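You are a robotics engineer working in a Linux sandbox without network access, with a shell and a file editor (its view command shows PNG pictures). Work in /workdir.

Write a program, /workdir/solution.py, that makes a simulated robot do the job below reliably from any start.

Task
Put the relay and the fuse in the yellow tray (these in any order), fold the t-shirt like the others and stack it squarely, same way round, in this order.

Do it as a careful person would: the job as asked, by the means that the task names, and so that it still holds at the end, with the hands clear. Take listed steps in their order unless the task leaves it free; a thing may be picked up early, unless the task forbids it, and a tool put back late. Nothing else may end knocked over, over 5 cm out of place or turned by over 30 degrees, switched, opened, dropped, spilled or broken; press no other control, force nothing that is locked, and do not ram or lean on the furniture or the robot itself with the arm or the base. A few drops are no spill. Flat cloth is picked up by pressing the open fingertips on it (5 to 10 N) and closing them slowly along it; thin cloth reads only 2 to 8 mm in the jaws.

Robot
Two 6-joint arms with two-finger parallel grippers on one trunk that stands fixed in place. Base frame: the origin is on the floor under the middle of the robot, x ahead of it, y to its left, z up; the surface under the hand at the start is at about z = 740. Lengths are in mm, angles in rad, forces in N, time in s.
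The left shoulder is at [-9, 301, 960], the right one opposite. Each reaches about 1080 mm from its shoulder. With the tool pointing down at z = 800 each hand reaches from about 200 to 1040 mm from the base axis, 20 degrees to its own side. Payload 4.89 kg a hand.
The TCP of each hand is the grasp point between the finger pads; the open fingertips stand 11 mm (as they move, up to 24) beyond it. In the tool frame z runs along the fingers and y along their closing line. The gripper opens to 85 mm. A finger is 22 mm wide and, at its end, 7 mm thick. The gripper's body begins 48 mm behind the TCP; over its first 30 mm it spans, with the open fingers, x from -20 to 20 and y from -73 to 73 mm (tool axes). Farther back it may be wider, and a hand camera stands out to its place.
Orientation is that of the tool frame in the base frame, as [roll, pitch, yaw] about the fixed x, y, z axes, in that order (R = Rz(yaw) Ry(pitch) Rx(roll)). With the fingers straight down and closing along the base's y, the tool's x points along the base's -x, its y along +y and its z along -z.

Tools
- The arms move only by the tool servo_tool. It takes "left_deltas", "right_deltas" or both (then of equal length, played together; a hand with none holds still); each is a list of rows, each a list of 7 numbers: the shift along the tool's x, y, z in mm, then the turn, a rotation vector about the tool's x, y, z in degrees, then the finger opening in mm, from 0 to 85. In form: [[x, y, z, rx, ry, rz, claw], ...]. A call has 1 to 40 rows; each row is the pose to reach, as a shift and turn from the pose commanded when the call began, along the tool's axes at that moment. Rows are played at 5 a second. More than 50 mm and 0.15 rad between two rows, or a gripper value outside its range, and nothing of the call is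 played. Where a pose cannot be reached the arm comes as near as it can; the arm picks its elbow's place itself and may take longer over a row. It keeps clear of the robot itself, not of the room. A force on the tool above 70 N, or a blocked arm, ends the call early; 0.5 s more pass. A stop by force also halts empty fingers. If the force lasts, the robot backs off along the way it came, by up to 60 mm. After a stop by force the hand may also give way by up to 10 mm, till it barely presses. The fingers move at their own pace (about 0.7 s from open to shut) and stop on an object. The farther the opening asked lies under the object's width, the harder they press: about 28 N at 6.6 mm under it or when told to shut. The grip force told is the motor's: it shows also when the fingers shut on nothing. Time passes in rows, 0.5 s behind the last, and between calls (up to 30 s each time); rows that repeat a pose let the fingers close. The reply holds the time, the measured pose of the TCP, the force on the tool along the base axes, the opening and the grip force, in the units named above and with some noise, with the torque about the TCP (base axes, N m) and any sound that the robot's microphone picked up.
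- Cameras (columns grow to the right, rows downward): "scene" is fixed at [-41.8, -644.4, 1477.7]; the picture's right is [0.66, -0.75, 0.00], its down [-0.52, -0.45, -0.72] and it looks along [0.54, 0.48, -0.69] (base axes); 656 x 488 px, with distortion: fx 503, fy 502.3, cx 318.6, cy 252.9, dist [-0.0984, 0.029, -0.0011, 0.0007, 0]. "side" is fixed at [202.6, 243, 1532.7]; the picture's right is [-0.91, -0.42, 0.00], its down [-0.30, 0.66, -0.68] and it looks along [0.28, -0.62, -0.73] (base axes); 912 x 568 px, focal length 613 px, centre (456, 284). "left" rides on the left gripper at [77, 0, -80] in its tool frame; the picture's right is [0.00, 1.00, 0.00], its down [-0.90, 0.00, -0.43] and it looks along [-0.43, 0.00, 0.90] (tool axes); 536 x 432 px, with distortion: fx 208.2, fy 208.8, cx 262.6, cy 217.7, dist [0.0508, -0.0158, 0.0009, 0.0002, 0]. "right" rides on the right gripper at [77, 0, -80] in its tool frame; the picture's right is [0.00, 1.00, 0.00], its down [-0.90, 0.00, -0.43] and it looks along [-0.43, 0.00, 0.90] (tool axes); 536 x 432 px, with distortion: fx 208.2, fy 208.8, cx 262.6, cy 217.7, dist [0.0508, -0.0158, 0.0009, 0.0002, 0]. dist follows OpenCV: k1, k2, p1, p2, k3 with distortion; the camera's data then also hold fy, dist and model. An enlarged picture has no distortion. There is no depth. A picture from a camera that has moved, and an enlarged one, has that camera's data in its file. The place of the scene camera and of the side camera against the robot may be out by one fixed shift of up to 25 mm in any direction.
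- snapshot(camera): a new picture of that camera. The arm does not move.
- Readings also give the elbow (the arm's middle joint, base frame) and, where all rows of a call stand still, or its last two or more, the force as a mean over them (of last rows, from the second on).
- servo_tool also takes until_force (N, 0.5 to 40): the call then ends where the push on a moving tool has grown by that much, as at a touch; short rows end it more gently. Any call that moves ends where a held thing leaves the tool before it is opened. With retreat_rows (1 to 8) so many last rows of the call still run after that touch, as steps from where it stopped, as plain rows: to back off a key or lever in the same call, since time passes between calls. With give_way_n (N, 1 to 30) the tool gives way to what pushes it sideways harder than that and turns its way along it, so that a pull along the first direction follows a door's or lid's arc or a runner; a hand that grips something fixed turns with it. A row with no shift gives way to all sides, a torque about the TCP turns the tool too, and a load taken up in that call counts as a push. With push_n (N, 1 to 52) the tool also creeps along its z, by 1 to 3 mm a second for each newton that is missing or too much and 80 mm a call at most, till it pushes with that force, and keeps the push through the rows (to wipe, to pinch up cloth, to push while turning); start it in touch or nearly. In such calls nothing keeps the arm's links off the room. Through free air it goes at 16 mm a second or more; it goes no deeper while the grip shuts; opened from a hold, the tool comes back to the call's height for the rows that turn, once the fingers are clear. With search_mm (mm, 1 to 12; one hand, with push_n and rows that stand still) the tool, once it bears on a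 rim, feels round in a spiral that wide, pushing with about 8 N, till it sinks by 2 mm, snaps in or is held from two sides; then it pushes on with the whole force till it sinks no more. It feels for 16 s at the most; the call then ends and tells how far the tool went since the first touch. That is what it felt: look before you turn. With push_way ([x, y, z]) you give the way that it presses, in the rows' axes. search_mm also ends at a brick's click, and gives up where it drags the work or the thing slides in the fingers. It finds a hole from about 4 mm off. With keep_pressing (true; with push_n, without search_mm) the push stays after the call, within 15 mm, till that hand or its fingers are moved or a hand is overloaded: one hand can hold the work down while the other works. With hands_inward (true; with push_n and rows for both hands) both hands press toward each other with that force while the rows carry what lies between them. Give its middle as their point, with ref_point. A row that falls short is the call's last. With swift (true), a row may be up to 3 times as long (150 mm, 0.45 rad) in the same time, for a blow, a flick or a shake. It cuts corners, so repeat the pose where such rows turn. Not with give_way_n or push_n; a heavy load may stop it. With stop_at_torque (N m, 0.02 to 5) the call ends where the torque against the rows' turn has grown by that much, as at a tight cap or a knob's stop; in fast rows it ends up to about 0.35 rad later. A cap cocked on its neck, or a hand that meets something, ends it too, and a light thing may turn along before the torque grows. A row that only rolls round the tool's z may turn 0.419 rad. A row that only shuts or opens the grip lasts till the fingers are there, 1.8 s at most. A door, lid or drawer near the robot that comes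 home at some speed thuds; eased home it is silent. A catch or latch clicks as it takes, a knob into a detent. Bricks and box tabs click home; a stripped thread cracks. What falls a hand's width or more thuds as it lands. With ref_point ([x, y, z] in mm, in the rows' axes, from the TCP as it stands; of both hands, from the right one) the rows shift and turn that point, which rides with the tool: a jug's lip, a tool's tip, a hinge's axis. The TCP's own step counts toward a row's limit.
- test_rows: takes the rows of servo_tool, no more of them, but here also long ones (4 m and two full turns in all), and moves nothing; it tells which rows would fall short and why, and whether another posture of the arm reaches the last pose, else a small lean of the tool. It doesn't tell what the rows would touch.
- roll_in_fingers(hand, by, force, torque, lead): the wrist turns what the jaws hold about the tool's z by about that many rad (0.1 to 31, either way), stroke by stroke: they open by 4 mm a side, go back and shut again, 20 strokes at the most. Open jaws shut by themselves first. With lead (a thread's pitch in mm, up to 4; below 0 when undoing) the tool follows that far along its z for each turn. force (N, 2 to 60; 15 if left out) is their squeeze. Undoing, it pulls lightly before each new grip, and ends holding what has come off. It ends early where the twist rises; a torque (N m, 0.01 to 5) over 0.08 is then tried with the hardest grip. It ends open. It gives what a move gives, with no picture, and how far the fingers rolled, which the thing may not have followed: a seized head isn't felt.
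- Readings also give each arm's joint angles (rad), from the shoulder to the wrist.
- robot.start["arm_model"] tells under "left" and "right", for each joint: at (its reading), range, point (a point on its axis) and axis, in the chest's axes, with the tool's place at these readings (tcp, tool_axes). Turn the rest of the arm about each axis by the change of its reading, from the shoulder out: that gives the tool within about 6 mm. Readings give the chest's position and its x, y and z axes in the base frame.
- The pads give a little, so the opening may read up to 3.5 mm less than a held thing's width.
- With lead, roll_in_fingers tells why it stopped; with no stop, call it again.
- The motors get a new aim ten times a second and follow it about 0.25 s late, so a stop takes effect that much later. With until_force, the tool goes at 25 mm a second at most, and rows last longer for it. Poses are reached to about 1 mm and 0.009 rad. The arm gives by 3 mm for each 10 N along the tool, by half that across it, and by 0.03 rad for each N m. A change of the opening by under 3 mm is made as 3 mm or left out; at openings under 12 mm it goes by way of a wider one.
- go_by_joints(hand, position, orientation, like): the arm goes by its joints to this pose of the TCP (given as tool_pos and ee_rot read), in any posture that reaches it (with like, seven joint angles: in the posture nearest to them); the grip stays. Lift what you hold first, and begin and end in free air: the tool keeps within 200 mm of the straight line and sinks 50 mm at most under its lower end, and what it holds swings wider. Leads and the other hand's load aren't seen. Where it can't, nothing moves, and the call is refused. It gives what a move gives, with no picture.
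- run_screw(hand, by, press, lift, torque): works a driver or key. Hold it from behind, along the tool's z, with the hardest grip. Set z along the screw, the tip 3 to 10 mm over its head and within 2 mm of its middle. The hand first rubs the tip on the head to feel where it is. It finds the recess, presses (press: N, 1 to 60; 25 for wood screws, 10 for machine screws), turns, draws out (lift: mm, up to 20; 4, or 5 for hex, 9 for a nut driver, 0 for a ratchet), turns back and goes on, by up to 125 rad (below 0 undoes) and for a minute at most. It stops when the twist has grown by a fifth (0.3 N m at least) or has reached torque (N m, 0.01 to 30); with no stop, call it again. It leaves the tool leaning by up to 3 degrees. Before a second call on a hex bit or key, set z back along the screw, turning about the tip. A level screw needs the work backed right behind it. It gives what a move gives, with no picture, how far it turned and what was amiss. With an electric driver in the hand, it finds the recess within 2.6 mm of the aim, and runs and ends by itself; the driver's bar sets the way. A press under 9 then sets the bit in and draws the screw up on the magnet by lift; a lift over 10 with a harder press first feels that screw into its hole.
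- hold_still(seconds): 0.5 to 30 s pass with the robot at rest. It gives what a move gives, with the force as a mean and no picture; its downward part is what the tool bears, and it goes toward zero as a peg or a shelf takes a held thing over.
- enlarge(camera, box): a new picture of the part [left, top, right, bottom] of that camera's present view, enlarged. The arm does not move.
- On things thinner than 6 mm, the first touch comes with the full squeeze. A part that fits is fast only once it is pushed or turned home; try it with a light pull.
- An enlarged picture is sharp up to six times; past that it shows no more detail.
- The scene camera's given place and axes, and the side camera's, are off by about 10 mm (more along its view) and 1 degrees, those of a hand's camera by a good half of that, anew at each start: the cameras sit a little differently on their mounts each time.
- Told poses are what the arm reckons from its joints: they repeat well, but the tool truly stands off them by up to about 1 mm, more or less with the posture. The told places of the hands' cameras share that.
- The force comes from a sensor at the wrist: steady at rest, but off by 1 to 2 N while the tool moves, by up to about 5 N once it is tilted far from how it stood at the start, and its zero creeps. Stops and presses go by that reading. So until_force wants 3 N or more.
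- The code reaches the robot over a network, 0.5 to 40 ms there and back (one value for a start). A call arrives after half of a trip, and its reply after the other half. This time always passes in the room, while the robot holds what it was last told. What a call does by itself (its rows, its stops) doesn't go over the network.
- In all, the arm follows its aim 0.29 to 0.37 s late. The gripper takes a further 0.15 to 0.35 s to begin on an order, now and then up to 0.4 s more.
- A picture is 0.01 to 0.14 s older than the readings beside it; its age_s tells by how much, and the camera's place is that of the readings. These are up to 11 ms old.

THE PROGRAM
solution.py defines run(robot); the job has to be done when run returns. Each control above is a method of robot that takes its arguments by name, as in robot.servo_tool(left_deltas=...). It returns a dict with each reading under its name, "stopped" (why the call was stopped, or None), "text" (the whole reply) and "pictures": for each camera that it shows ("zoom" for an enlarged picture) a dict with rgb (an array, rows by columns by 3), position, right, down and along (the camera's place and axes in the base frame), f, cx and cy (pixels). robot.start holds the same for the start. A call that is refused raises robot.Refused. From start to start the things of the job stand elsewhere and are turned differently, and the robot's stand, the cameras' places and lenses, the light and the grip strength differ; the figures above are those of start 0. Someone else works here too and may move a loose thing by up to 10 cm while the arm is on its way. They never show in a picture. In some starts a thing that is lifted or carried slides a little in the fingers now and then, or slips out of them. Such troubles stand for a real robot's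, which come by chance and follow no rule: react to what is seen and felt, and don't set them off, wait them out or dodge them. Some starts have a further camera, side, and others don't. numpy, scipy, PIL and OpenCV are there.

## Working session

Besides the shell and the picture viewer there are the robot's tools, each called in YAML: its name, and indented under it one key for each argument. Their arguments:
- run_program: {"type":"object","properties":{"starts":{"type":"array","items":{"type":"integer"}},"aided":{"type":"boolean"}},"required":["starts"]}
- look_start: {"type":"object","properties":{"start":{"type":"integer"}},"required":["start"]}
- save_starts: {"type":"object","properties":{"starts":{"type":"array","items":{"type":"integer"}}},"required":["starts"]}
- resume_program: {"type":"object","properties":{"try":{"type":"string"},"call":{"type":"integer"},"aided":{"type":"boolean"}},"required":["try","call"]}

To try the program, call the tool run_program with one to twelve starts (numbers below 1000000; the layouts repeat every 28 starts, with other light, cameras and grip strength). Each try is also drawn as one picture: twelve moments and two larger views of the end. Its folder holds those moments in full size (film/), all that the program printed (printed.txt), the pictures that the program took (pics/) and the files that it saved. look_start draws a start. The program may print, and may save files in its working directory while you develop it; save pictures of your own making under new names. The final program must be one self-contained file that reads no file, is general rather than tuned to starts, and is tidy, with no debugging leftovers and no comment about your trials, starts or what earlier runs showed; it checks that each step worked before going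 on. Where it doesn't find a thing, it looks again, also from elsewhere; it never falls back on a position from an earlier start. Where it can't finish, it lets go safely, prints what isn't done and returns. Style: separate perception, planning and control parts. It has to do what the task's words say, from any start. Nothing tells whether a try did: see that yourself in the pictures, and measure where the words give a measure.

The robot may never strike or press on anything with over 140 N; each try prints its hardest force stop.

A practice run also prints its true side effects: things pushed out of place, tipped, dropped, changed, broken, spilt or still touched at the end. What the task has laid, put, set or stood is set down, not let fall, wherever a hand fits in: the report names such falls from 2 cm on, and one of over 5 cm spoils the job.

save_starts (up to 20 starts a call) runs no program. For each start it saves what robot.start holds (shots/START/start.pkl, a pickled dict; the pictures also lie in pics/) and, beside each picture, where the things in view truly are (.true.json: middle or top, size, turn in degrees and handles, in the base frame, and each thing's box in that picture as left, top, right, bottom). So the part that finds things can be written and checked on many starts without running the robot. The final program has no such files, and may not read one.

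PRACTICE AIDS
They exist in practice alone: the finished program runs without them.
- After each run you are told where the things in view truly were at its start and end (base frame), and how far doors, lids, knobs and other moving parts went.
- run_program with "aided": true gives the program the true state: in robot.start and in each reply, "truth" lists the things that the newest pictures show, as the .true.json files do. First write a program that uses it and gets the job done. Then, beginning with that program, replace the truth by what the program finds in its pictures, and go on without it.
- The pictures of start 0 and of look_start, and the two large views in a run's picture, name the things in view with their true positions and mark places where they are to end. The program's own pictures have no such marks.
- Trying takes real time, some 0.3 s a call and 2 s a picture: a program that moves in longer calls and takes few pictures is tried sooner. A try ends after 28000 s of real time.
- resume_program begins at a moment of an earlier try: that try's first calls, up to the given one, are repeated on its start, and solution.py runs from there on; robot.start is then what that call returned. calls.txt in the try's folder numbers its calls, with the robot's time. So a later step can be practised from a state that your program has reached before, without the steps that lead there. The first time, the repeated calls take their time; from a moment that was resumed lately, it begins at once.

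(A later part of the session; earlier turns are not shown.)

resume_program:
  try: "007_start20"
  call: 1
  aided: true

```text
start 20: the program ran to its end; ended at 5 s after 4 calls; force stops 0; side effects: none; picture: runs/009_start20/film.png
truly, at the start (base frame, mm): relay middle [368.0, 305.0, 758.0], turned 129.0 degrees; yellow tray top [490.0, 205.0, 744.0], turned -90.0 degrees; fuse middle [331.0, 95.0, 765.0], turned 166.0 degrees; orange t-shirt middle [530.0, -185.0, 785.0], its own corners (two of the hem, then the upper outer ends) [[530.0, -173.0, 795.0], [447.0, -210.0, 741.0], [505.0, -175.0, 741.0], [552.0, -309.0, 741.0]], the middle of its top edge [532.0, -224.0, 744.0], 13% lying open; yellow tray middle [490.0, 205.0, 755.0], turned -90.0 degrees; link knob middle [532.0, 580.0, 830.0], turned to -45.0 degrees (shut -45.0, open 45.0); wire reel middle [800.0, 235.0, 763.0], turned -90.0 degrees; black plug middle [415.0, 443.0, 746.0], turned -90.0 degrees; blue plug middle [375.0, 455.0, 746.0], turned -90.0 degrees
truly, at the end (base frame, mm): relay middle [368.0, 305.0, 758.0], turned 129.0 degrees; yellow tray top [490.0, 205.0, 744.0], turned -90.0 degrees; fuse middle [331.0, 95.0, 765.0], turned 166.0 degrees; orange t-shirt middle [530.0, -185.0, 785.0], its own corners (two of the hem, then the upper outer ends) [[530.0, -173.0, 795.0], [447.0, -210.0, 741.0], [505.0, -175.0, 741.0], [552.0, -309.0, 741.0]], the middle of its top edge [532.0, -224.0, 744.0], 13% lying open; yellow tray middle [490.0, 205.0, 755.0], turned -90.0 degrees; link knob middle [532.0, 580.0, 830.0], turned to -45.0 degrees (shut -45.0, open 45.0); black plug middle [415.0, 443.0, 746.0], turned -90.0 degrees; wire reel middle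 [800.0, 235.0, 763.0], turned -90.0 degrees; blue plug middle [375.0, 455.0, 746.0], turned -90.0 degrees; brown plug middle [335.0, 455.0, 746.0], turned -90.0 degrees
truly, parts that move: link knob turns from -45 (shut) to 45 (open) degrees: -45 at the start, -45 to -45 on the way, -45 at the end
clock 5.1 cpus 2
```

```bash
cd /workdir; ls -lad --time-style=full-iso runs/00[89]*/* runs/00[89]*/pics/*.png | awk '{print $7,$9}'
```

```text
00:00:00.000000000 runs/008_start6/calls.txt
06:30:40.528678325 runs/008_start6/film
00:00:00.000000000 runs/008_start6/film.png
06:30:30.694091017 runs/008_start6/pics
00:00:00.000000000 runs/008_start6/pics/002_scene.png
00:00:00.000000000 runs/008_start6/pics/003_scene.png
00:00:00.000000000 runs/008_start6/pics/004_scene.png
00:00:00.000000000 runs/008_start6/pics/005_scene.png
06:30:30.704677911 runs/008_start6/printed.txt
06:30:20.762671443 runs/008_start6/solution.py
00:00:00.000000000 runs/009_start20/calls.txt
06:33:11.368684688 runs/009_start20/film
00:00:00.000000000 runs/009_start20/film.png
06:33:00.000841449 runs/009_start20/pics
00:00:00.000000000 runs/009_start20/pics/003_scene.png
00:00:00.000000000 runs/009_start20/pics/004_scene.png
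00:00:00.000000000 runs/009_start20/pics/005_scene.png
00:00:00.000000000 runs/009_start20/pics/006_scene.png
06:33:00.012684209 runs/009_start20/printed.txt
06:32:41.980557830 runs/009_start20/solution.py
```

```bash
mkdir -p /workdir/sim; cd /workdir/sim; cat > jit.py <<'E'
"""Tiny Python-subset -> x86-64 (AVX-512VL) compiler. floats are broadcast 4-vectors."""
import ast, copy, ctypes, inspect, mmap, struct, textwrap, numpy as np
RBX = 3
class Jit:
    def __init__(s, size=96 << 20):
        s.mem = mmap.mmap(-1, size, flags=mmap.MAP_PRIVATE | mmap.MAP_ANONYMOUS); s.buf = np.frombuffer(s.mem, np.uint8); s.top = 64
        s.exe = mmap.mmap(-1, 1 << 20, flags=mmap.MAP_PRIVATE | mmap.MAP_ANONYMOUS, prot=7); s.pc = 0
        s.exe_addr = ctypes.addressof(ctypes.c_char.from_buffer(s.exe))
        s.arr = {}; s.const = {}; s.macros = {}; s.kern = {}; s.pool = {}; s.uid = 0
    def raw(s, n):
        o = (s.top + 15) // 16 * 16; s.top = o + n; assert s.top < len(s.buf); return o
    def array(s, name, kind, *shape):
        full = shape + ((4,) if kind == 'v' else ()); n = int(np.prod(full)) * 4; o = s.raw(n + 64)
        a = s.buf[o:o + n].view(np.int32 if kind == 'i' else np.float32).reshape(full)
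        s.arr[name] = (o, kind, shape); return a
    def cvec(s, *v):
        if v not in s.pool:
            o = s.raw(16); s.buf[o:o + 16] = np.frombuffer(struct.pack('4I' if isinstance(v[0], int) and v[0] > 1e9 else '4f', *v), np.uint8); s.pool[v] = o
        return ('m', None, s.pool[v])
    def tree(s, f): return ast.parse(textwrap.dedent(inspect.getsource(f))).body[0]
    def macro(s, f): s.macros[f.__name__] = s.tree(f); return f
    def kernel(s, f):
        code = Comp(s, s.tree(f)).code; at = s.pc; s.kern[f.__name__] = s.exe_addr + at
        s.exe[at:at + len(code)] = bytes(code); s.pc = (at + len(code) + 63) // 64 * 64
        return ctypes.CFUNCTYPE(None)(s.exe_addr + at)
class Sub(ast.NodeTransformer):
    def __init__(s, m): s.m = m
    def visit_Name(s, n): return copy.deepcopy(s.m[n.id]) if n.id in s.m else n
def Nm(x): return ast.Name(id=x, ctx=ast.Load())
class Comp:
    def __init__(s, J, fn):
        s.J = J; body = s.expand(fn.body)
        s.use = {}; s.final = False; s.loc = {}
        for s.final in (False, True):
            s.code = bytearray(); s.labels = []; s.fix = []; s.types = {}; s.loops = []
            s.ft = list(range(7)); s.it = [0, 1, 2, 6, 7, 8, 9, 10, 11]
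            s.emit(0x53, 0x48, 0xBB); s.code += struct.pack('<Q', J.buf.ctypes.data)
            s.block(body); s.emit(0x5B, 0xC3)
            if not s.final:
                fl = sorted([v for v in s.types if s.types[v] == 'f'], key=lambda v: -s.use.get(v, 0))
                regs = [] if getattr(s, 'calls', 0) else list(range(7, 32))
                s.loc = {v: ('r', r) for v, r in zip(fl, regs)}
        for at, l in s.fix: s.code[at:at + 4] = struct.pack('<i', s.labels[l] - at - 4)
    def expand(s, body):
        out = []
        for st in body:
            c = getattr(st, 'value', None)
            if isinstance(c, ast.Call) and c.func.id in s.J.macros and not isinstance(s.J.macros[c.func.id].body[0], ast.Return):
                m = copy.deepcopy(s.J.macros[c.func.id]); s.J.uid += 1; mp = {}
                for n in ast.walk(m):
                    if isinstance(n, ast.Name) and isinstance(n.ctx, ast.Store): mp[n.id] = Nm(f'{m.name}_{n.id}')
                for a, v in zip(m.args.args, c.args):
                    if isinstance(v, (ast.Name, ast.Constant)) and a.arg not in mp: mp[a.arg] = v
                    else: mp[a.arg] = Nm(f'{m.name}_{a.arg}'); out.append(ast.Assign(targets=[mp[a.arg]], value=v))
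                b = [Sub(mp).visit(x) for x in m.body]
                if isinstance(b[-1], ast.Return): b[-1] = ast.Assign(targets=st.targets, value=b[-1].value)
                out += s.expand(b); continue
            for k in ('body', 'orelse'):
                if isinstance(getattr(st, k, None), list): setattr(st, k, s.expand(getattr(st, k)))
            out.append(st)
        return out
    def emit(s, *b): s.code += bytes(b)
    def label(s): s.labels.append(None); return len(s.labels) - 1
    def put(s, l): s.labels[l] = len(s.code)
    def jmp(s, l, cc=None):
        s.emit(*([0xE9] if cc is None else [0x0F, 0x80 + cc])); s.fix.append((len(s.code), l)); s.emit(0, 0, 0, 0)
    def modrm(s, r, o):
        if o[0] != 'm': s.emit(0xC0 | (r & 7) << 3 | o[1] & 7); return
        if o[1] is None: s.emit(0x80 | (r & 7) << 3 | RBX)
        else: s.emit(0x84 | (r & 7) << 3, 2 << 6 | (o[1] & 7) << 3 | RBX)
        s.code += struct.pack('<i', o[2])
    def ev(s, op, r, v, o, mm=1, pp=0, w=0, ib=None):
        X, B = ((o[1] or 0) >> 3 & 1, 0) if o[0] == 'm' else (o[1] >> 4 & 1, o[1] >> 3 & 1)
        s.emit(0x62, (~(r >> 3) & 1) << 7 | (1 - X) << 6 | (1 - B) << 5 | (~(r >> 4) & 1) << 4 | mm, w << 7 | (~v & 15) << 3 | 4 | pp, (~(v >> 4) & 1) << 3, op)
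        s.modrm(r, o)
        if ib is not None: s.emit(ib)
    def io(s, op, r, o, w=1):
        X, B = ((o[1] or 0) >> 3, 0) if o[0] == 'm' else (0, o[1] >> 3)
        s.emit(0x40 | w << 3 | (r >> 3) << 2 | X << 1 | B, *(op if isinstance(op, tuple) else (op,))); s.modrm(r, o)
    def free(s, *os):
        for o in os:
            if o[0] == 't': s.ft.append(o[1])
            elif o[0] == 'g' or (o[0] == 'm' and o[1] is not None): s.it.append(o[1])
    def tmp(s): return ('t', s.ft.pop())
    def var(s, n):
        s.use[n] = s.use.get(n, 0) + 8 ** len(s.loops)
        if n not in s.loc: s.loc[n] = ('m', None, s.J.raw(16) if s.final else 0)
        return s.loc[n]
    def reg(s, o):
        if o[0] != 'm': return o
        s.free(o); t = s.tmp(); s.ev(0x10, t[1], 0, o); return t
    def cval(s, e):
        if isinstance(e, ast.Constant): return e.value
        if isinstance(e, ast.Name) and e.id in s.J.const: return s.J.const[e.id]
        if isinstance(e, ast.UnaryOp) and isinstance(e.op, ast.USub) and s.cval(e.operand) is not None: return -s.cval(e.operand)
    def inline(s, e):
        while isinstance(e, ast.Call) and e.func.id in s.J.macros:
            m = s.J.macros[e.func.id]; e = Sub({a.arg: v for a, v in zip(m.args.args, e.args)}).visit(copy.deepcopy(m.body[0].value))
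        return e
    def ty(s, e):
        e = s.inline(e); c = s.cval(e)
        if c is not None: return 'i' if isinstance(c, int) else 'f'
        if isinstance(e, ast.Name): return s.types[e.id]
        if isinstance(e, ast.Subscript): return 'i' if s.J.arr[e.value.id][1] == 'i' else 'f'
        if isinstance(e, ast.UnaryOp): return s.ty(e.operand)
        if isinstance(e, ast.BinOp): return 'i' if s.ty(e.left) == s.ty(e.right) == 'i' and not isinstance(e.op, ast.Div) else 'f'
        if e.func.id in ('min', 'max'): return 'i' if all(s.ty(a) == 'i' for a in e.args) else 'f'
        return 'i' if e.func.id == 'int' else 'f'
    def addr(s, e):
        off, kind, shape = s.J.arr[e.value.id]; ix = e.slice.elts if isinstance(e.slice, ast.Tuple) else [e.slice]
        assert len(ix) == len(shape), e.value.id
        st = 4 if kind == 'v' else 1; r = None
        for i, n in zip(ix[::-1], shape[::-1]):
            c = s.cval(i)
            if c is not None: off += c * st * 4
            else:
                g = s.gi(i)
                if st > 1: s.io(0x69, g[1], g); s.code += struct.pack('<i', st)
                if r is None: r = g
                else: s.io(0x03, r[1], g); s.free(g)
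            st *= n
        return ('m', r and r[1], off), kind
    def gi(s, e):
        e = s.inline(e); c = s.cval(e); assert s.ty(e) == 'i', ast.dump(e)
        if c is not None: g = ('g', s.it.pop()); s.io(0xC7, 0, g); s.code += struct.pack('<i', c); return g
        if isinstance(e, ast.Name): g = ('g', s.it.pop()); s.io(0x8B, g[1], s.var(e.id)); return g
        if isinstance(e, ast.Subscript): m, _ = s.addr(e); s.free(m); g = ('g', s.it.pop()); s.io(0x63, g[1], m); return g
        if isinstance(e, ast.UnaryOp): g = s.gi(e.operand); s.io(0xF7, 3, g); return g
        if isinstance(e, ast.BinOp):
            a = s.gi(e.left)
            if isinstance(e.op, (ast.LShift, ast.RShift)): s.io(0xC1, 4 if isinstance(e.op, ast.LShift) else 7, a); s.emit(s.cval(e.right)); return a
            b = s.gi(e.right); s.io({ast.Add: 3, ast.Sub: 0x2B, ast.Mult: (0x0F, 0xAF), ast.BitAnd: 0x23, ast.BitXor: 0x33, ast.BitOr: 0x0B}[type(e.op)], a[1], b); s.free(b); return a
        if e.func.id == 'int':
            a = s.gf(e.args[0]); s.free(a); t = s.tmp(); s.ev(0x08, t[1], 0, a, 3, 1, ib=9); g = ('g', s.it.pop()); s.ev(0x2C, g[1], 0, t, 1, 2, 1); s.free(t); return g
        a = s.gi(e.args[0]); b = s.gi(e.args[1]); s.io(0x3B, a[1], b); s.io((0x0F, 0x4F if e.func.id == 'min' else 0x4C), a[1], b); s.free(b); return a
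    def op(s, op, a, b, **k):
        a = s.reg(a); s.free(a, b); t = s.tmp(); s.ev(op, t[1], a[1], b, **k); return t
    def un(s, op, a, **k):
        s.free(a); t = s.tmp(); s.ev(op, t[1], 0, a, **k); return t
    def perm(s, a, ib, keep=False):
        if not keep: s.free(a)
        t = s.tmp(); s.ev(0x04, t[1], 0, a, 3, 1, ib=ib); return t
    def gf(s, e):
        e = s.inline(e); c = s.cval(e)
        if c is not None: return s.J.cvec(*[float(c)] * 4)
        if s.ty(e) == 'i':
            g = s.gi(e); t = s.tmp(); s.ev(0x57, t[1], t[1], t); s.ev(0x2A, t[1], t[1], g, 1, 2, 1); s.free(g); return s.perm(t, 0)
        if isinstance(e, ast.Name): return s.var(e.id)
        if isinstance(e, ast.Subscript):
            m, kind = s.addr(e); return s.reg(m) if kind == 'v' else s.un(0x18, m, mm=2, pp=1)
        if isinstance(e, ast.UnaryOp): return s.op(0x57, s.gf(e.operand), s.J.cvec(*[0x80000000] * 4))
        if isinstance(e, ast.BinOp): return s.op({ast.Add: 0x58, ast.Mult: 0x59, ast.Sub: 0x5C, ast.Div: 0x5E}[type(e.op)], s.gf(e.left), s.gf(e.right))
        f = e.func.id
        if f == 'vec': return s.J.cvec(*[float(s.cval(a)) for a in e.args], *[0.] * (4 - len(e.args)))
        a = s.gf(e.args[0])
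        if f == 'float': return a
        if f in ('min', 'max'): return s.op(0x5D if f == 'min' else 0x5F, a, s.gf(e.args[1]))
        if f == 'abs': return s.op(0x54, a, s.J.cvec(*[0x7FFFFFFF] * 4))
        if f == 'sqrt': return s.un(0x51, a)
        if f in ('rsqrt', 'rcp'): return s.un(0x4E if f == 'rsqrt' else 0x4C, a, mm=2, pp=1)
        if f in 'XYZW': return s.perm(a, 0x55 * 'XYZW'.index(f))
        if f == 'yzx': return s.perm(a, 0xC9)
        if f == 'dot':
            t = s.op(0x59, a, s.gf(e.args[1])); t = s.op(0x58, t, s.perm(t, 0xB1, True)); return s.op(0x58, t, s.perm(t, 0x4E, True))
        if f == 'cross':
            a = s.reg(a); b = s.reg(s.gf(e.args[1])); pa, pb = s.perm(a, 0xC9, True), s.perm(b, 0xC9, True)
            return s.perm(s.op(0x5C, s.op(0x59, a, pb), s.op(0x59, b, pa)), 0xC9)
        raise SyntaxError(f)
    def cond(s, e, l, when):
        if isinstance(e, ast.UnaryOp) and isinstance(e.op, ast.Not): return s.cond(e.operand, l, not when)
        if isinstance(e, ast.BoolOp):
            if isinstance(e.op, ast.Or) == when:
                for v in e.values: s.cond(v, l, when)
            else:
                k = s.label()
                for v in e.values[:-1]: s.cond(v, k, not when)
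                s.cond(e.values[-1], l, when); s.put(k)
            return
        a, b, o = e.left, e.comparators[0], type(e.ops[0]); assert len(e.ops) == 1
        if s.ty(a) == s.ty(b) == 'i':
            a = s.gi(a); b = s.gi(b); s.io(0x3B, a[1], b); cc = {ast.Lt: 12, ast.GtE: 13, ast.LtE: 14, ast.Gt: 15, ast.Eq: 4, ast.NotEq: 5}[o]
        else:
            a = s.reg(s.gf(a)); b = s.gf(b); s.ev(0x2E, a[1], 0, b); cc = {ast.Lt: 2, ast.GtE: 3, ast.LtE: 6, ast.Gt: 7, ast.Eq: 4, ast.NotEq: 5}[o]
        s.free(a, b); s.jmp(l, cc if when else cc ^ 1)
    def assign(s, t, v):
        if isinstance(t, ast.Tuple):
            for a, b in zip(t.elts, v.elts): s.assign(a, b)
        elif isinstance(t, ast.Name):
            ty = s.types.setdefault(t.id, s.ty(v)); d = s.var(t.id)
            if ty == 'i': g = s.gi(v); s.io(0x89, g[1], d)
            elif d[0] == 'r': g = s.gf(v); s.ev(0x10, d[1], 0, g)
            else: g = s.reg(s.gf(v)); s.ev(0x11, g[1], 0, d)
            s.free(g)
        else:
            kind = s.J.arr[t.value.id][1]; g = s.gi(v) if kind == 'i' else s.reg(s.gf(v)); m, _ = s.addr(t)
            if kind == 'i': s.io(0x89, g[1], m, 0)
            else: s.ev(0x11, g[1], 0, m, pp=0 if kind == 'v' else 2)
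            s.free(g, m)
    def block(s, body):
        for st in body:
            if isinstance(st, ast.Assign): s.assign(st.targets[0], st.value)
            elif isinstance(st, ast.AugAssign): s.assign(st.target, ast.BinOp(left=st.target, op=st.op, right=st.value))
            elif isinstance(st, ast.If):
                a, b = s.label(), s.label(); s.cond(st.test, a, False); s.block(st.body)
                if st.orelse: s.jmp(b)
                s.put(a); s.block(st.orelse); s.put(b)
            elif isinstance(st, (ast.For, ast.While)):
                top, nxt, end = s.label(), s.label(), s.label()
                if isinstance(st, ast.For):
                    r = st.iter.args; lim = Nm(f'lim{len(s.loops)}'); s.assign(lim, r[-1]); s.assign(st.target, r[0] if len(r) > 1 else ast.Constant(0))
                    test = ast.Compare(left=st.target, ops=[ast.Lt()], comparators=[lim])
                else: test = st.test
                s.loops.append((nxt, end)); s.put(top); s.cond(test, end, False); s.block(st.body); s.put(nxt)
                if isinstance(st, ast.For): s.assign(st.target, ast.BinOp(left=st.target, op=ast.Add(), right=ast.Constant(1)))
                s.jmp(top); s.put(end); s.loops.pop()
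            elif isinstance(st, ast.Continue): s.jmp(s.loops[-1][0])
            elif isinstance(st, ast.Break): s.jmp(s.loops[-1][1])
            elif isinstance(st, ast.Expr):
                s.calls = 1; s.emit(0x48, 0xB8); s.code += struct.pack('<Q', s.J.kern[st.value.func.id]); s.emit(0xFF, 0xD0)
            else: raise SyntaxError(ast.dump(st))
            assert len(s.ft) == 7 and len(s.it) == 9, ast.dump(st)
E
cat > t0.py <<'E'
from jit import *
import time
J=Jit(); A=J.array('A','v',1000); B=J.array('B','v',1000); C=J.array('C','v',1000); F=J.array('F','f',1000,2); I=J.array('I','i',1000,3)
A[:,:3]=np.random.randn(1000,3); B[:,:3]=np.random.randn(1000,3); I[:,0]=np.random.randint(0,1000,1000)
@J.macro
def sq(a): return dot(a,a)
@J.macro
def two(a,b):
    c=a+b
    return c, a-b
@J.kernel
def k():
    for i in range(1000):
        a=A[I[i,0]]; b=B[i]
        C[i]=cross(a,b)*rsqrt(sq(a))+vec(1,2,3)
        p,q=two(a,b*2)
        F[i,0]=dot(p,q)+i
        if X(a)>0 and not Y(a)>0 or i==5: F[i,1]=abs(Z(a))
        else: F[i,1]=-sqrt(sq(b))
        I[i,1]=int(X(a)*10); I[i,2]=max(min(I[i,1],5),-3)*2>>1
k(); a=A[I[:,0],:3]; b=B[:,:3]
print(abs(C[:,:3]-np.cross(a,b)/np.linalg.norm(a,axis=1)[:,None]-[1,2,3]).max(), abs(F[:,0]-((a+2*b)*(a-2*b)).sum(1)-np.arange(1000)).max())
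m=(a[:,0]>0)&~(a[:,1]>0); m[5]=True
print(abs(F[:,1]-np.where(m,abs(a[:,2]),-np.linalg.norm(b,axis=1))).max(), (I[:,1]!=np.floor(a[:,0]*10)).sum(), (I[:,2]!=np.clip(I[:,1],-3,5)).sum())
t=time.time(); [k() for _ in range(1000)]; print(time.time()-t)
E
python3 t0.py
```

```text
0.00010371208190917969 0.0
0.0 0 0
0.004241943359375
```

```bash
cd /workdir/sim; cat > cloth.py <<'E'
import numpy as np
from jit import Jit
J = Jit(); MV, MT, MC = 3000, 6000, 60000
P = J.array('P', 'v', MV); Q = J.array('Q', 'v', MV); U = J.array('U', 'v', MV); FB = J.array('FB', 'v', MV); RP = J.array('RP', 'v', MV)
E = J.array('E', 'i', 3 * MT, 2); EL = J.array('EL', 'f', 3 * MT, 3)
BI = J.array('BI', 'i', 3 * MT, 4); BK = J.array('BK', 'v', 3 * MT)
T = J.array('T', 'i', MT, 3); CI = J.array('CI', 'i', MC, 4); CS = J.array('CS', 'f', MC)
HEAD = J.array('HEAD', 'i', 32768); NXT = J.array('NXT', 'i', MV); CELL = J.array('CELL', 'i', MV)
SP = J.array('SP', 'v', 64); SV = J.array('SV', 'v', 64); SR = J.array('SR', 'f', 64); SI = J.array('SI', 'i', 4000, 4); SB = J.array('SB', 'v', 4000)
AI = J.array('AI', 'i', 200, 3); AB = J.array('AB', 'v', 200); AP = J.array('AP', 'v', 200); AV = J.array('AV', 'v', 200); AF = J.array('AF', 'v', 200)
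BX = J.array('BX', 'v', 6, 5); BT = J.array('BT', 'i', 6); NEAR = J.array('NEAR', 'i', MV)
N = J.array('N', 'i', 16); F = J.array('F', 'f', 16)
DT = 0.0004
J.const.update(NV=0, NE=1, NB=2, NT=3, NC=4, NS=5, NSC=6, NA=7, NBX=8, DT=DT, H=2.6, MUC=0, DRAG=1, TAU=2, VMAX=3, QD=4)
NV, NE, NB, NT, NC, NS, NSC, NA, NBX = range(9); MUC, DRAG, TAU, VMAX, QD = range(5)
@J.macro
def key(i, j, k): return (i & 31) + ((j & 31) << 5) + ((k & 31) << 10)
@J.kernel
def broad():
    vm = 0.0
    for i in range(N[NV]): HEAD[CELL[i]] = -1
    for i in range(N[NV]):
        p = P[i] * 0.03125
        k = key(int(X(p)), int(Y(p)), int(Z(p)))
        CELL[i] = k; NXT[i] = HEAD[k]; HEAD[k] = i
        vm = max(vm, dot(U[i], U[i]))
    F[VMAX] = sqrt(vm)
    mg = (min(sqrt(vm), 1500.0) * 0.004 + 4.0) * vec(1, 1, 1)
    n = 0; m = 0
    for t in range(N[NT]):
        a = T[t, 0]; b = T[t, 1]; c = T[t, 2]
        pa = P[a]; pb = P[b]; pc = P[c]
        lo = min(min(pa, pb), pc) - mg; hi = max(max(pa, pb), pc) + mg
        e1 = pb - pa; e2 = pc - pa; nn = cross(e1, e2); ia = rcp(dot(nn, nn) + 0.001); nu = nn * sqrt(ia)
        g1 = cross(e2, nn) * ia; g2 = cross(nn, e1) * ia; ut = (U[a] + U[b] + U[c]) * 0.3333
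        for i in range(int(X(lo) * 0.03125), int(X(hi) * 0.03125) + 1):
            for j in range(int(Y(lo) * 0.03125), int(Y(hi) * 0.03125) + 1):
                for k in range(int(Z(lo) * 0.03125), int(Z(hi) * 0.03125) + 1):
                    w = HEAD[key(i, j, k)]
                    while w >= 0:
                        v = w; w = NXT[w]
                        p = P[v]; o = max(lo - p, p - hi) ; o = max(o, 0.0)
                        if dot(o, o) > 0.0 or v == a or v == b or v == c: continue
                        r = p - pa; d = dot(r, nu); ur = U[v] - ut
                        if abs(d) > H + 1.0 + abs(dot(ur, nu)) * 0.006: continue
                        b1 = dot(r, g1); b2 = dot(r, g2)
                        if min(min(b1, b2), 1.0 - b1 - b2) < -0.06 - sqrt(dot(ur, ur)) * 0.0002: continue
                        if n < 59000:
                            CI[n, 0] = v; CI[n, 1] = a; CI[n, 2] = b; CI[n, 3] = c
                            CS[n] = 1.0
                            if d < 0.0: CS[n] = -1.0
                            n += 1
        for s in range(N[NS]):
            r = SP[s] - pa; rr = SR[s] + 45.0
            if dot(r, r) > rr * rr: continue
            b1 = dot(r, g1); b2 = dot(r, g2); b0 = 1.0 - b1 - b2
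            if b1 < 0.0: b1 = 0.0; b2 = min(max(dot(r, e2) / dot(e2, e2), 0.0), 1.0)
            elif b2 < 0.0: b2 = 0.0; b1 = min(max(dot(r, e1) / dot(e1, e1), 0.0), 1.0)
            elif b0 < 0.0:
                o = e2 - e1; b2 = min(max(dot(r - e1, o) / dot(o, o), 0.0), 1.0); b1 = 1.0 - b2
            o = r - e1 * b1 - e2 * b2; rr = SR[s] + 4.0
            if dot(o, o) < rr * rr and m < 3990 and NEAR[a] + NEAR[b] + NEAR[c] == 0:
                SI[m, 0] = s; SI[m, 1] = a; SI[m, 2] = b; SI[m, 3] = c
                SB[m] = vec(1, 0, 0) * (1.0 - b1 - b2) + vec(0, 1, 0) * b1 + vec(0, 0, 1) * b2; m += 1
    N[NC] = n; N[NSC] = m
@J.kernel
def forces():
    tau = F[TAU]
    for i in range(N[NV]):
        RP[i] = P[i] + U[i] * tau
        FB[i] = vec(0, 0, -9810) - U[i] * F[DRAG]
    for i in range(N[NB]):
        a = BI[i, 0]; b = BI[i, 1]; c = BI[i, 2]; d = BI[i, 3]; k = BK[i]
        pa = RP[a]; cv = (RP[b] - pa) * Y(k) + (RP[c] - pa) * Z(k) + (RP[d] - pa) * W(k)
        FB[a] -= cv * X(k); FB[b] -= cv * Y(k); FB[c] -= cv * Z(k); FB[d] -= cv * W(k)
@J.kernel
def sub():
    for i in range(N[NV]):
        p = P[i]; Q[i] = p; P[i] = p + (U[i] + FB[i] * DT) * DT
    for i in range(N[NS]): SP[i] += SV[i] * DT
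    for i in range(N[NE]):
        a = E[i, 0]; b = E[i, 1]; pa = P[a]; pb = P[b]; d = pb - pa
        s = 1.0 - EL[i, 0] / sqrt(dot(d, d) + 0.0001)
        d = d * (max(s, 0.0) * EL[i, 1] + min(s, 0.0) * EL[i, 2]); P[a] = pa + d; P[b] = pb - d
    for i in range(N[NA]):
        a = AI[i, 0]; b = AI[i, 1]; c = AI[i, 2]; w = AB[i]; AP[i] += AV[i] * DT
        d = (AP[i] - P[a] * X(w) - P[b] * Y(w) - P[c] * Z(w)) * 0.5 / dot(w, w)
        P[a] += d * X(w); P[b] += d * Y(w); P[c] += d * Z(w); AF[i] += d
    for i in range(N[NSC]):
        k = SI[i, 0]; a = SI[i, 1]; b = SI[i, 2]; c = SI[i, 3]; w = SB[i]
        p = P[a] * X(w) + P[b] * Y(w) + P[c] * Z(w); d = p - SP[k]; l = sqrt(dot(d, d) + 0.0001); pen = min(SR[k] - l, 0.3)
        if pen <= 0.0: continue
        n = d / l; r = p - Q[a] * X(w) - Q[b] * Y(w) - Q[c] * Z(w) - SV[k] * DT; r -= n * dot(r, n)
        d = (n * pen - r * min(1.0, 0.4 * pen * rsqrt(dot(r, r) + 1e-12))) * 0.5 / dot(w, w)
        P[a] += d * X(w); P[b] += d * Y(w); P[c] += d * Z(w)
    mu = F[MUC]
    for i in range(N[NC]):
        v = CI[i, 0]; a = CI[i, 1]; b = CI[i, 2]; c = CI[i, 3]
        pa = P[a]; pb = P[b]; pc = P[c]; p = P[v]; e1 = pb - pa; e2 = pc - pa; nn = cross(e1, e2); il = rsqrt(dot(nn, nn) + 0.001)
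        r = p - pa; n = nn * il * CS[i]; pen = H - dot(r, n)
        if pen <= 0.0: continue
        il = il * il; b1 = dot(r, cross(e2, nn)) * il; b2 = dot(r, cross(nn, e1)) * il; b0 = 1.0 - b1 - b2
        if min(min(b0, b1), b2) < -0.03: continue
        pen = min(pen, 0.05)
        r = p - Q[v] - (pa - Q[a]) * b0 - (pb - Q[b]) * b1 - (pc - Q[c]) * b2; r -= n * dot(r, n)
        d = (n * pen - r * min(1.0, mu * pen * rsqrt(dot(r, r) + 1e-14))) * rcp(1.0 + b0 * b0 + b1 * b1 + b2 * b2)
        P[v] = p + d; P[a] = pa - d * b0; P[b] = pb - d * b1; P[c] = pc - d * b2
    for k in range(N[NBX]):
        cen = BX[k, 0]; ax = BX[k, 1]; ay = BX[k, 2]; hs = BX[k, 3]; rad = X(BX[k, 4]); mu = Y(BX[k, 4]); top = Z(cen) + Z(hs) + rad
        for i in range(N[NV]):
            p = P[i]
            if Z(p) > top: continue
            r = p - cen; x = dot(r, ax); y = dot(r, ay)
            d = r - ax * min(max(x, -X(hs)), X(hs)) - ay * min(max(y, -Y(hs)), Y(hs)) - vec(0, 0, 1) * min(max(Z(r), -Z(hs)), Z(hs))
            l = sqrt(dot(d, d) + 1e-12); pen = rad - l
            if pen <= 0.0: continue
            n = d / l; r = p - Q[i]; r -= n * dot(r, n); BT[k] += 1
            P[i] = p + n * pen - r * min(1.0, mu * pen * rsqrt(dot(r, r) + 1e-14))
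    for i in range(N[NV]): U[i] = (P[i] - Q[i]) * (1.0 / DT)
@J.kernel
def step20ms():
    for i in range(5):
        broad()
        for j in range(2):
            forces()
            for k in range(5): sub()
ORIGIN = np.array([600., -250., 740.])
PATTERN = dict(w=230., length=600., shoulder=570., pit=385., tip=(360., 490.), low=(305., 350.), neck=85., drop=(75., 20.))
def pattern(h=25., w=230., length=600., shoulder=570., pit=385., tip=None, low=None, neck=85., drop=(75., 20.)):
    """two panels sewn along sides, sleeves and shoulders; returns uv, layer(+1 front,-1 back,0 seam), tris, tri layer"""
    nu = 2 * round(w / h); n1 = round(pit / h); n2 = round((shoulder - pit) / h); ns = max(2, round((tip[0] - w) / h * 1.1))
    ids = {}; uv = []; lay = []; tris = []; tl = []; quads = []
    us = np.linspace(-w, w, nu + 1); neck = abs(us[np.argmin(abs(us - neck))])
    for L in (1, -1):
        def vid(i, j):
            a = abs(i - nu // 2) - nu // 2; sg = np.sign(i - nu // 2); t = (j - n1) / n2
            if a <= 0:
                u = us[i]; top = length - (abs(u) - neck) / (w - neck) * (length - shoulder) if abs(u) >= neck else length - drop[L < 0] * np.sqrt(1 - (u / neck) ** 2) ** 1.3
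                p = (u, j / n1 * pit if j <= n1 else pit + t * (top - pit)); seam = (a == 0 and j <= n1) or (j == n1 + n2 and abs(u) >= neck - 1e-6)
            else:
                q = (1 - a / ns) * np.array([w, pit + t * (shoulder - pit)]) + a / ns * ((1 - t) * np.array(low) + t * np.array(tip)); p = (sg * q[0], q[1]); seam = j in (n1, n1 + n2)
            k = (i, j, 0 if seam else L)
            if k not in ids: ids[k] = len(uv); uv.append(p); lay.append(k[2])
            return ids[k]
        for i in range(-ns, nu + ns):
            for j in range(0 if 0 <= i < nu else n1, n1 + n2):
                a, b, c, d = vid(i, j), vid(i + 1, j), vid(i + 1, j + 1), vid(i, j + 1); quads.append((a, b, c, d))
                tt = [(a, b, c), (a, c, d)] if (i + j) % 2 else [(a, b, d), (b, c, d)]
                if any(all(lay[x] == 0 for x in t) for t in tt): tt = [(a, b, d), (b, c, d)] if (i + j) % 2 else [(a, b, c), (a, c, d)]
                tris += tt; tl += [L, L]
    return np.array(uv), np.array(lay), np.array(tris), np.array(tl), np.array(quads)
class Cloth:
    def __init__(s, Lg=22., shear=.05, comp=.1, mu_c=.5, drag=.7, tau=.004, h=25., pat=None):
        s.pat = pat or PATTERN
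        s.uv, s.lay, s.tri, s.tl, quads = pattern(h, **s.pat); n = s.n = len(s.uv); uv = s.uv
        side = {tuple(sorted((q[i], q[(i + 1) % 4]))) for q in quads for i in range(4)}
        em = {}
        for t, L in zip(s.tri, s.tl):
            for i in range(3): em.setdefault(tuple(sorted((t[i], t[(i + 1) % 3]))), []).append((t[(i + 2) % 3], L))
        ed = list(em); np.random.RandomState(0).shuffle(ed); e = np.array(ed); st = np.array([k in side for k in ed])
        E[:len(e)] = e; EL[:len(e), 0] = np.linalg.norm(uv[e[:, 0]] - uv[e[:, 1]], axis=1); EL[:len(e), 1] = np.where(st, .5, .5 * shear); EL[:len(e), 2] = np.where(st, .5 * comp, .5 * min(comp, shear))
        cr = lambda a, b: abs(a[0] * b[1] - a[1] * b[0]); cot = lambda a, b: a @ b / cr(a, b)
        area = sum(cr(uv[t[1]] - uv[t[0]], uv[t[2]] - uv[t[0]]) / 2 for t in s.tri); nb = 0
        for (a, b) in ed:
            o = em[a, b]
            if len(o) != 2 or o[0][1] != o[1][1]: continue
            c, d = o[0][0], o[1][0]; e0 = uv[b] - uv[a]; e1, e2, e3, e4 = uv[c] - uv[a], uv[d] - uv[a], uv[c] - uv[b], uv[d] - uv[b]
            c1, c2, c3, c4 = cot(e0, e1), cot(e0, e2), cot(-e0, e3), cot(-e0, e4); A = (cr(e0, e1) + cr(e0, e2)) / 2
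            BI[nb] = a, b, c, d; BK[nb] = np.array([c3 + c4, c1 + c2, -c1 - c3, -c2 - c4]) * np.sqrt(9810 * Lg ** 3 / (area / n) / A); nb += 1
        T[:len(s.tri)] = s.tri; N[:] = 0; N[NV], N[NE], N[NB], N[NT] = n, len(e), nb, len(s.tri); HEAD[:] = -1; CELL[:] = 0; NEAR[:] = 0
        F[MUC], F[DRAG], F[TAU] = mu_c, drag, tau; U[:] = 0; P[:] = 0
        near = lambda p, L=None: int(np.argmin(np.linalg.norm(uv - p, axis=1) + (0 if L is None else 1e3 * (s.lay != L))))
        w, tip = s.pat['w'], s.pat['tip']; s.near = near
        s.corners = [near((-w, 0)), near((w, 0)), near((-tip[0], tip[1])), near(tip)]; s.neck = near((0, 2000), -1); s.neck = near((0, s.pat['length']), -1)
    @property
    def x(s): return P[:s.n, :3] + ORIGIN
    def set(s, x): P[:s.n, :3] = x - ORIGIN; U[:] = 0
    def flat(s, hem, yaw, up=True):
        a = np.radians(yaw); v = np.array([np.cos(a), np.sin(a), 0]); sg = 1 if up else -1; u = sg * np.array([v[1], -v[0], 0])
        s.set(np.array([*hem, 743.5]) + s.uv[:, :1] * u + s.uv[:, 1:] * v + np.outer(s.lay * sg * 1.4, [0, 0, 1]))
def box(k, cen, size, yaw, rad, mu):
    a = np.radians(yaw); BX[k] = 0; BX[k, 0, :3] = np.array(cen) - ORIGIN; BX[k, 1, :2] = np.cos(a), np.sin(a); BX[k, 2, :2] = -np.sin(a), np.cos(a)
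    BX[k, 3, :3] = np.array(size) / 2 - rad; BX[k, 4, :2] = rad + 1.3, mu; N[NBX] = max(N[NBX], k + 1)
RV = J.array('RV', 'v', 12000); RA = J.array('RA', 'v', 12000); RB = J.array('RB', 'v', 12000); RT = J.array('RT', 'i', 20000, 3); RN = J.array('RN', 'i', 4)
ZB = J.array('ZB', 'f', 600000); IA = J.array('IA', 'v', 600000); IB = J.array('IB', 'v', 600000)
@J.kernel
def raster():
    w = RN[1]
    for t in range(RN[0]):
        a = RT[t, 0]; b = RT[t, 1]; c = RT[t, 2]; pa = RV[a]; pb = RV[b]; pc = RV[c]
        lo = min(min(pa, pb), pc); hi = max(max(pa, pb), pc); e1 = pb - pa; e2 = pc - pa; det = X(e1) * Y(e2) - X(e2) * Y(e1)
        if Z(lo) <= 0.0 or abs(det) < 1e-6: continue
        det = 1.0 / det
        for y in range(max(int(Y(lo)), 0), min(int(Y(hi)) + 1, RN[2])):
            for x in range(max(int(X(lo)), 0), min(int(X(hi)) + 1, w)):
                dx = x - X(pa); dy = y - Y(pa); b1 = (dx * Y(e2) - dy * X(e2)) * det; b2 = (dy * X(e1) - dx * Y(e1)) * det; b0 = 1.0 - b1 - b2
                if min(min(b0, b1), b2) < -1e-4: continue
                b0 *= Z(pa); b1 *= Z(pb); b2 *= Z(pc); z = b0 + b1 + b2; k = y * w + x
                if z > ZB[k]:
                    ZB[k] = z; IA[k] = (RA[a] * b0 + RA[b] * b1 + RA[c] * b2) / z; IB[k] = (RB[a] * b0 + RB[b] * b1 + RB[c] * b2) / z
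E
cat > t1.py <<'E'
from cloth import *
import time, cv2
c=Cloth(); print(N[:4]); box(0,(600,-250,690),(2000,2000,100),0,10,.6)
c.flat((300,-250),0)
t=time.time()
for i in range(25): step20ms()
print(time.time()-t, N[NC], F[VMAX], c.x[:,2].min(), c.x[:,2].max())
# fold hem over by 300 with two corners
N[NA]=2
for k in (0,1): AI[k]=c.corners[k]; AB[k]=(1,0,0,0); AP[k]=P[c.corners[k]]
p0=AP[:2].copy()
for i in range(150):
    a=np.pi*(i+1)/150; tg=p0+np.array([250*(1-np.cos(a)),0,170*np.sin(a)+8*a/np.pi,0]); AV[:2]=(tg-AP[:2])/.02; step20ms()
N[NA]=0
for i in range(50): step20ms()
print(time.time()-t, N[NC], F[VMAX], c.x[:,2].min(), c.x[:,2].max(), c.x[c.corners].round(), c.x[:,0].min())
E
python3 t1.py
```

```text
[ 996 2918 2776 1920]
0.16189885139465332 5104 0.07941746 741.2999982833862 743.9108595848083
1.5052125453948975 3157 0.42673597 741.2999982833862 757.7880935668945 [[ 812.  -21.  748.]
 [ 811. -479.  748.]
 [ 790.  110.  741.]
 [ 790. -610.  741.]] 556.5330657958984
```

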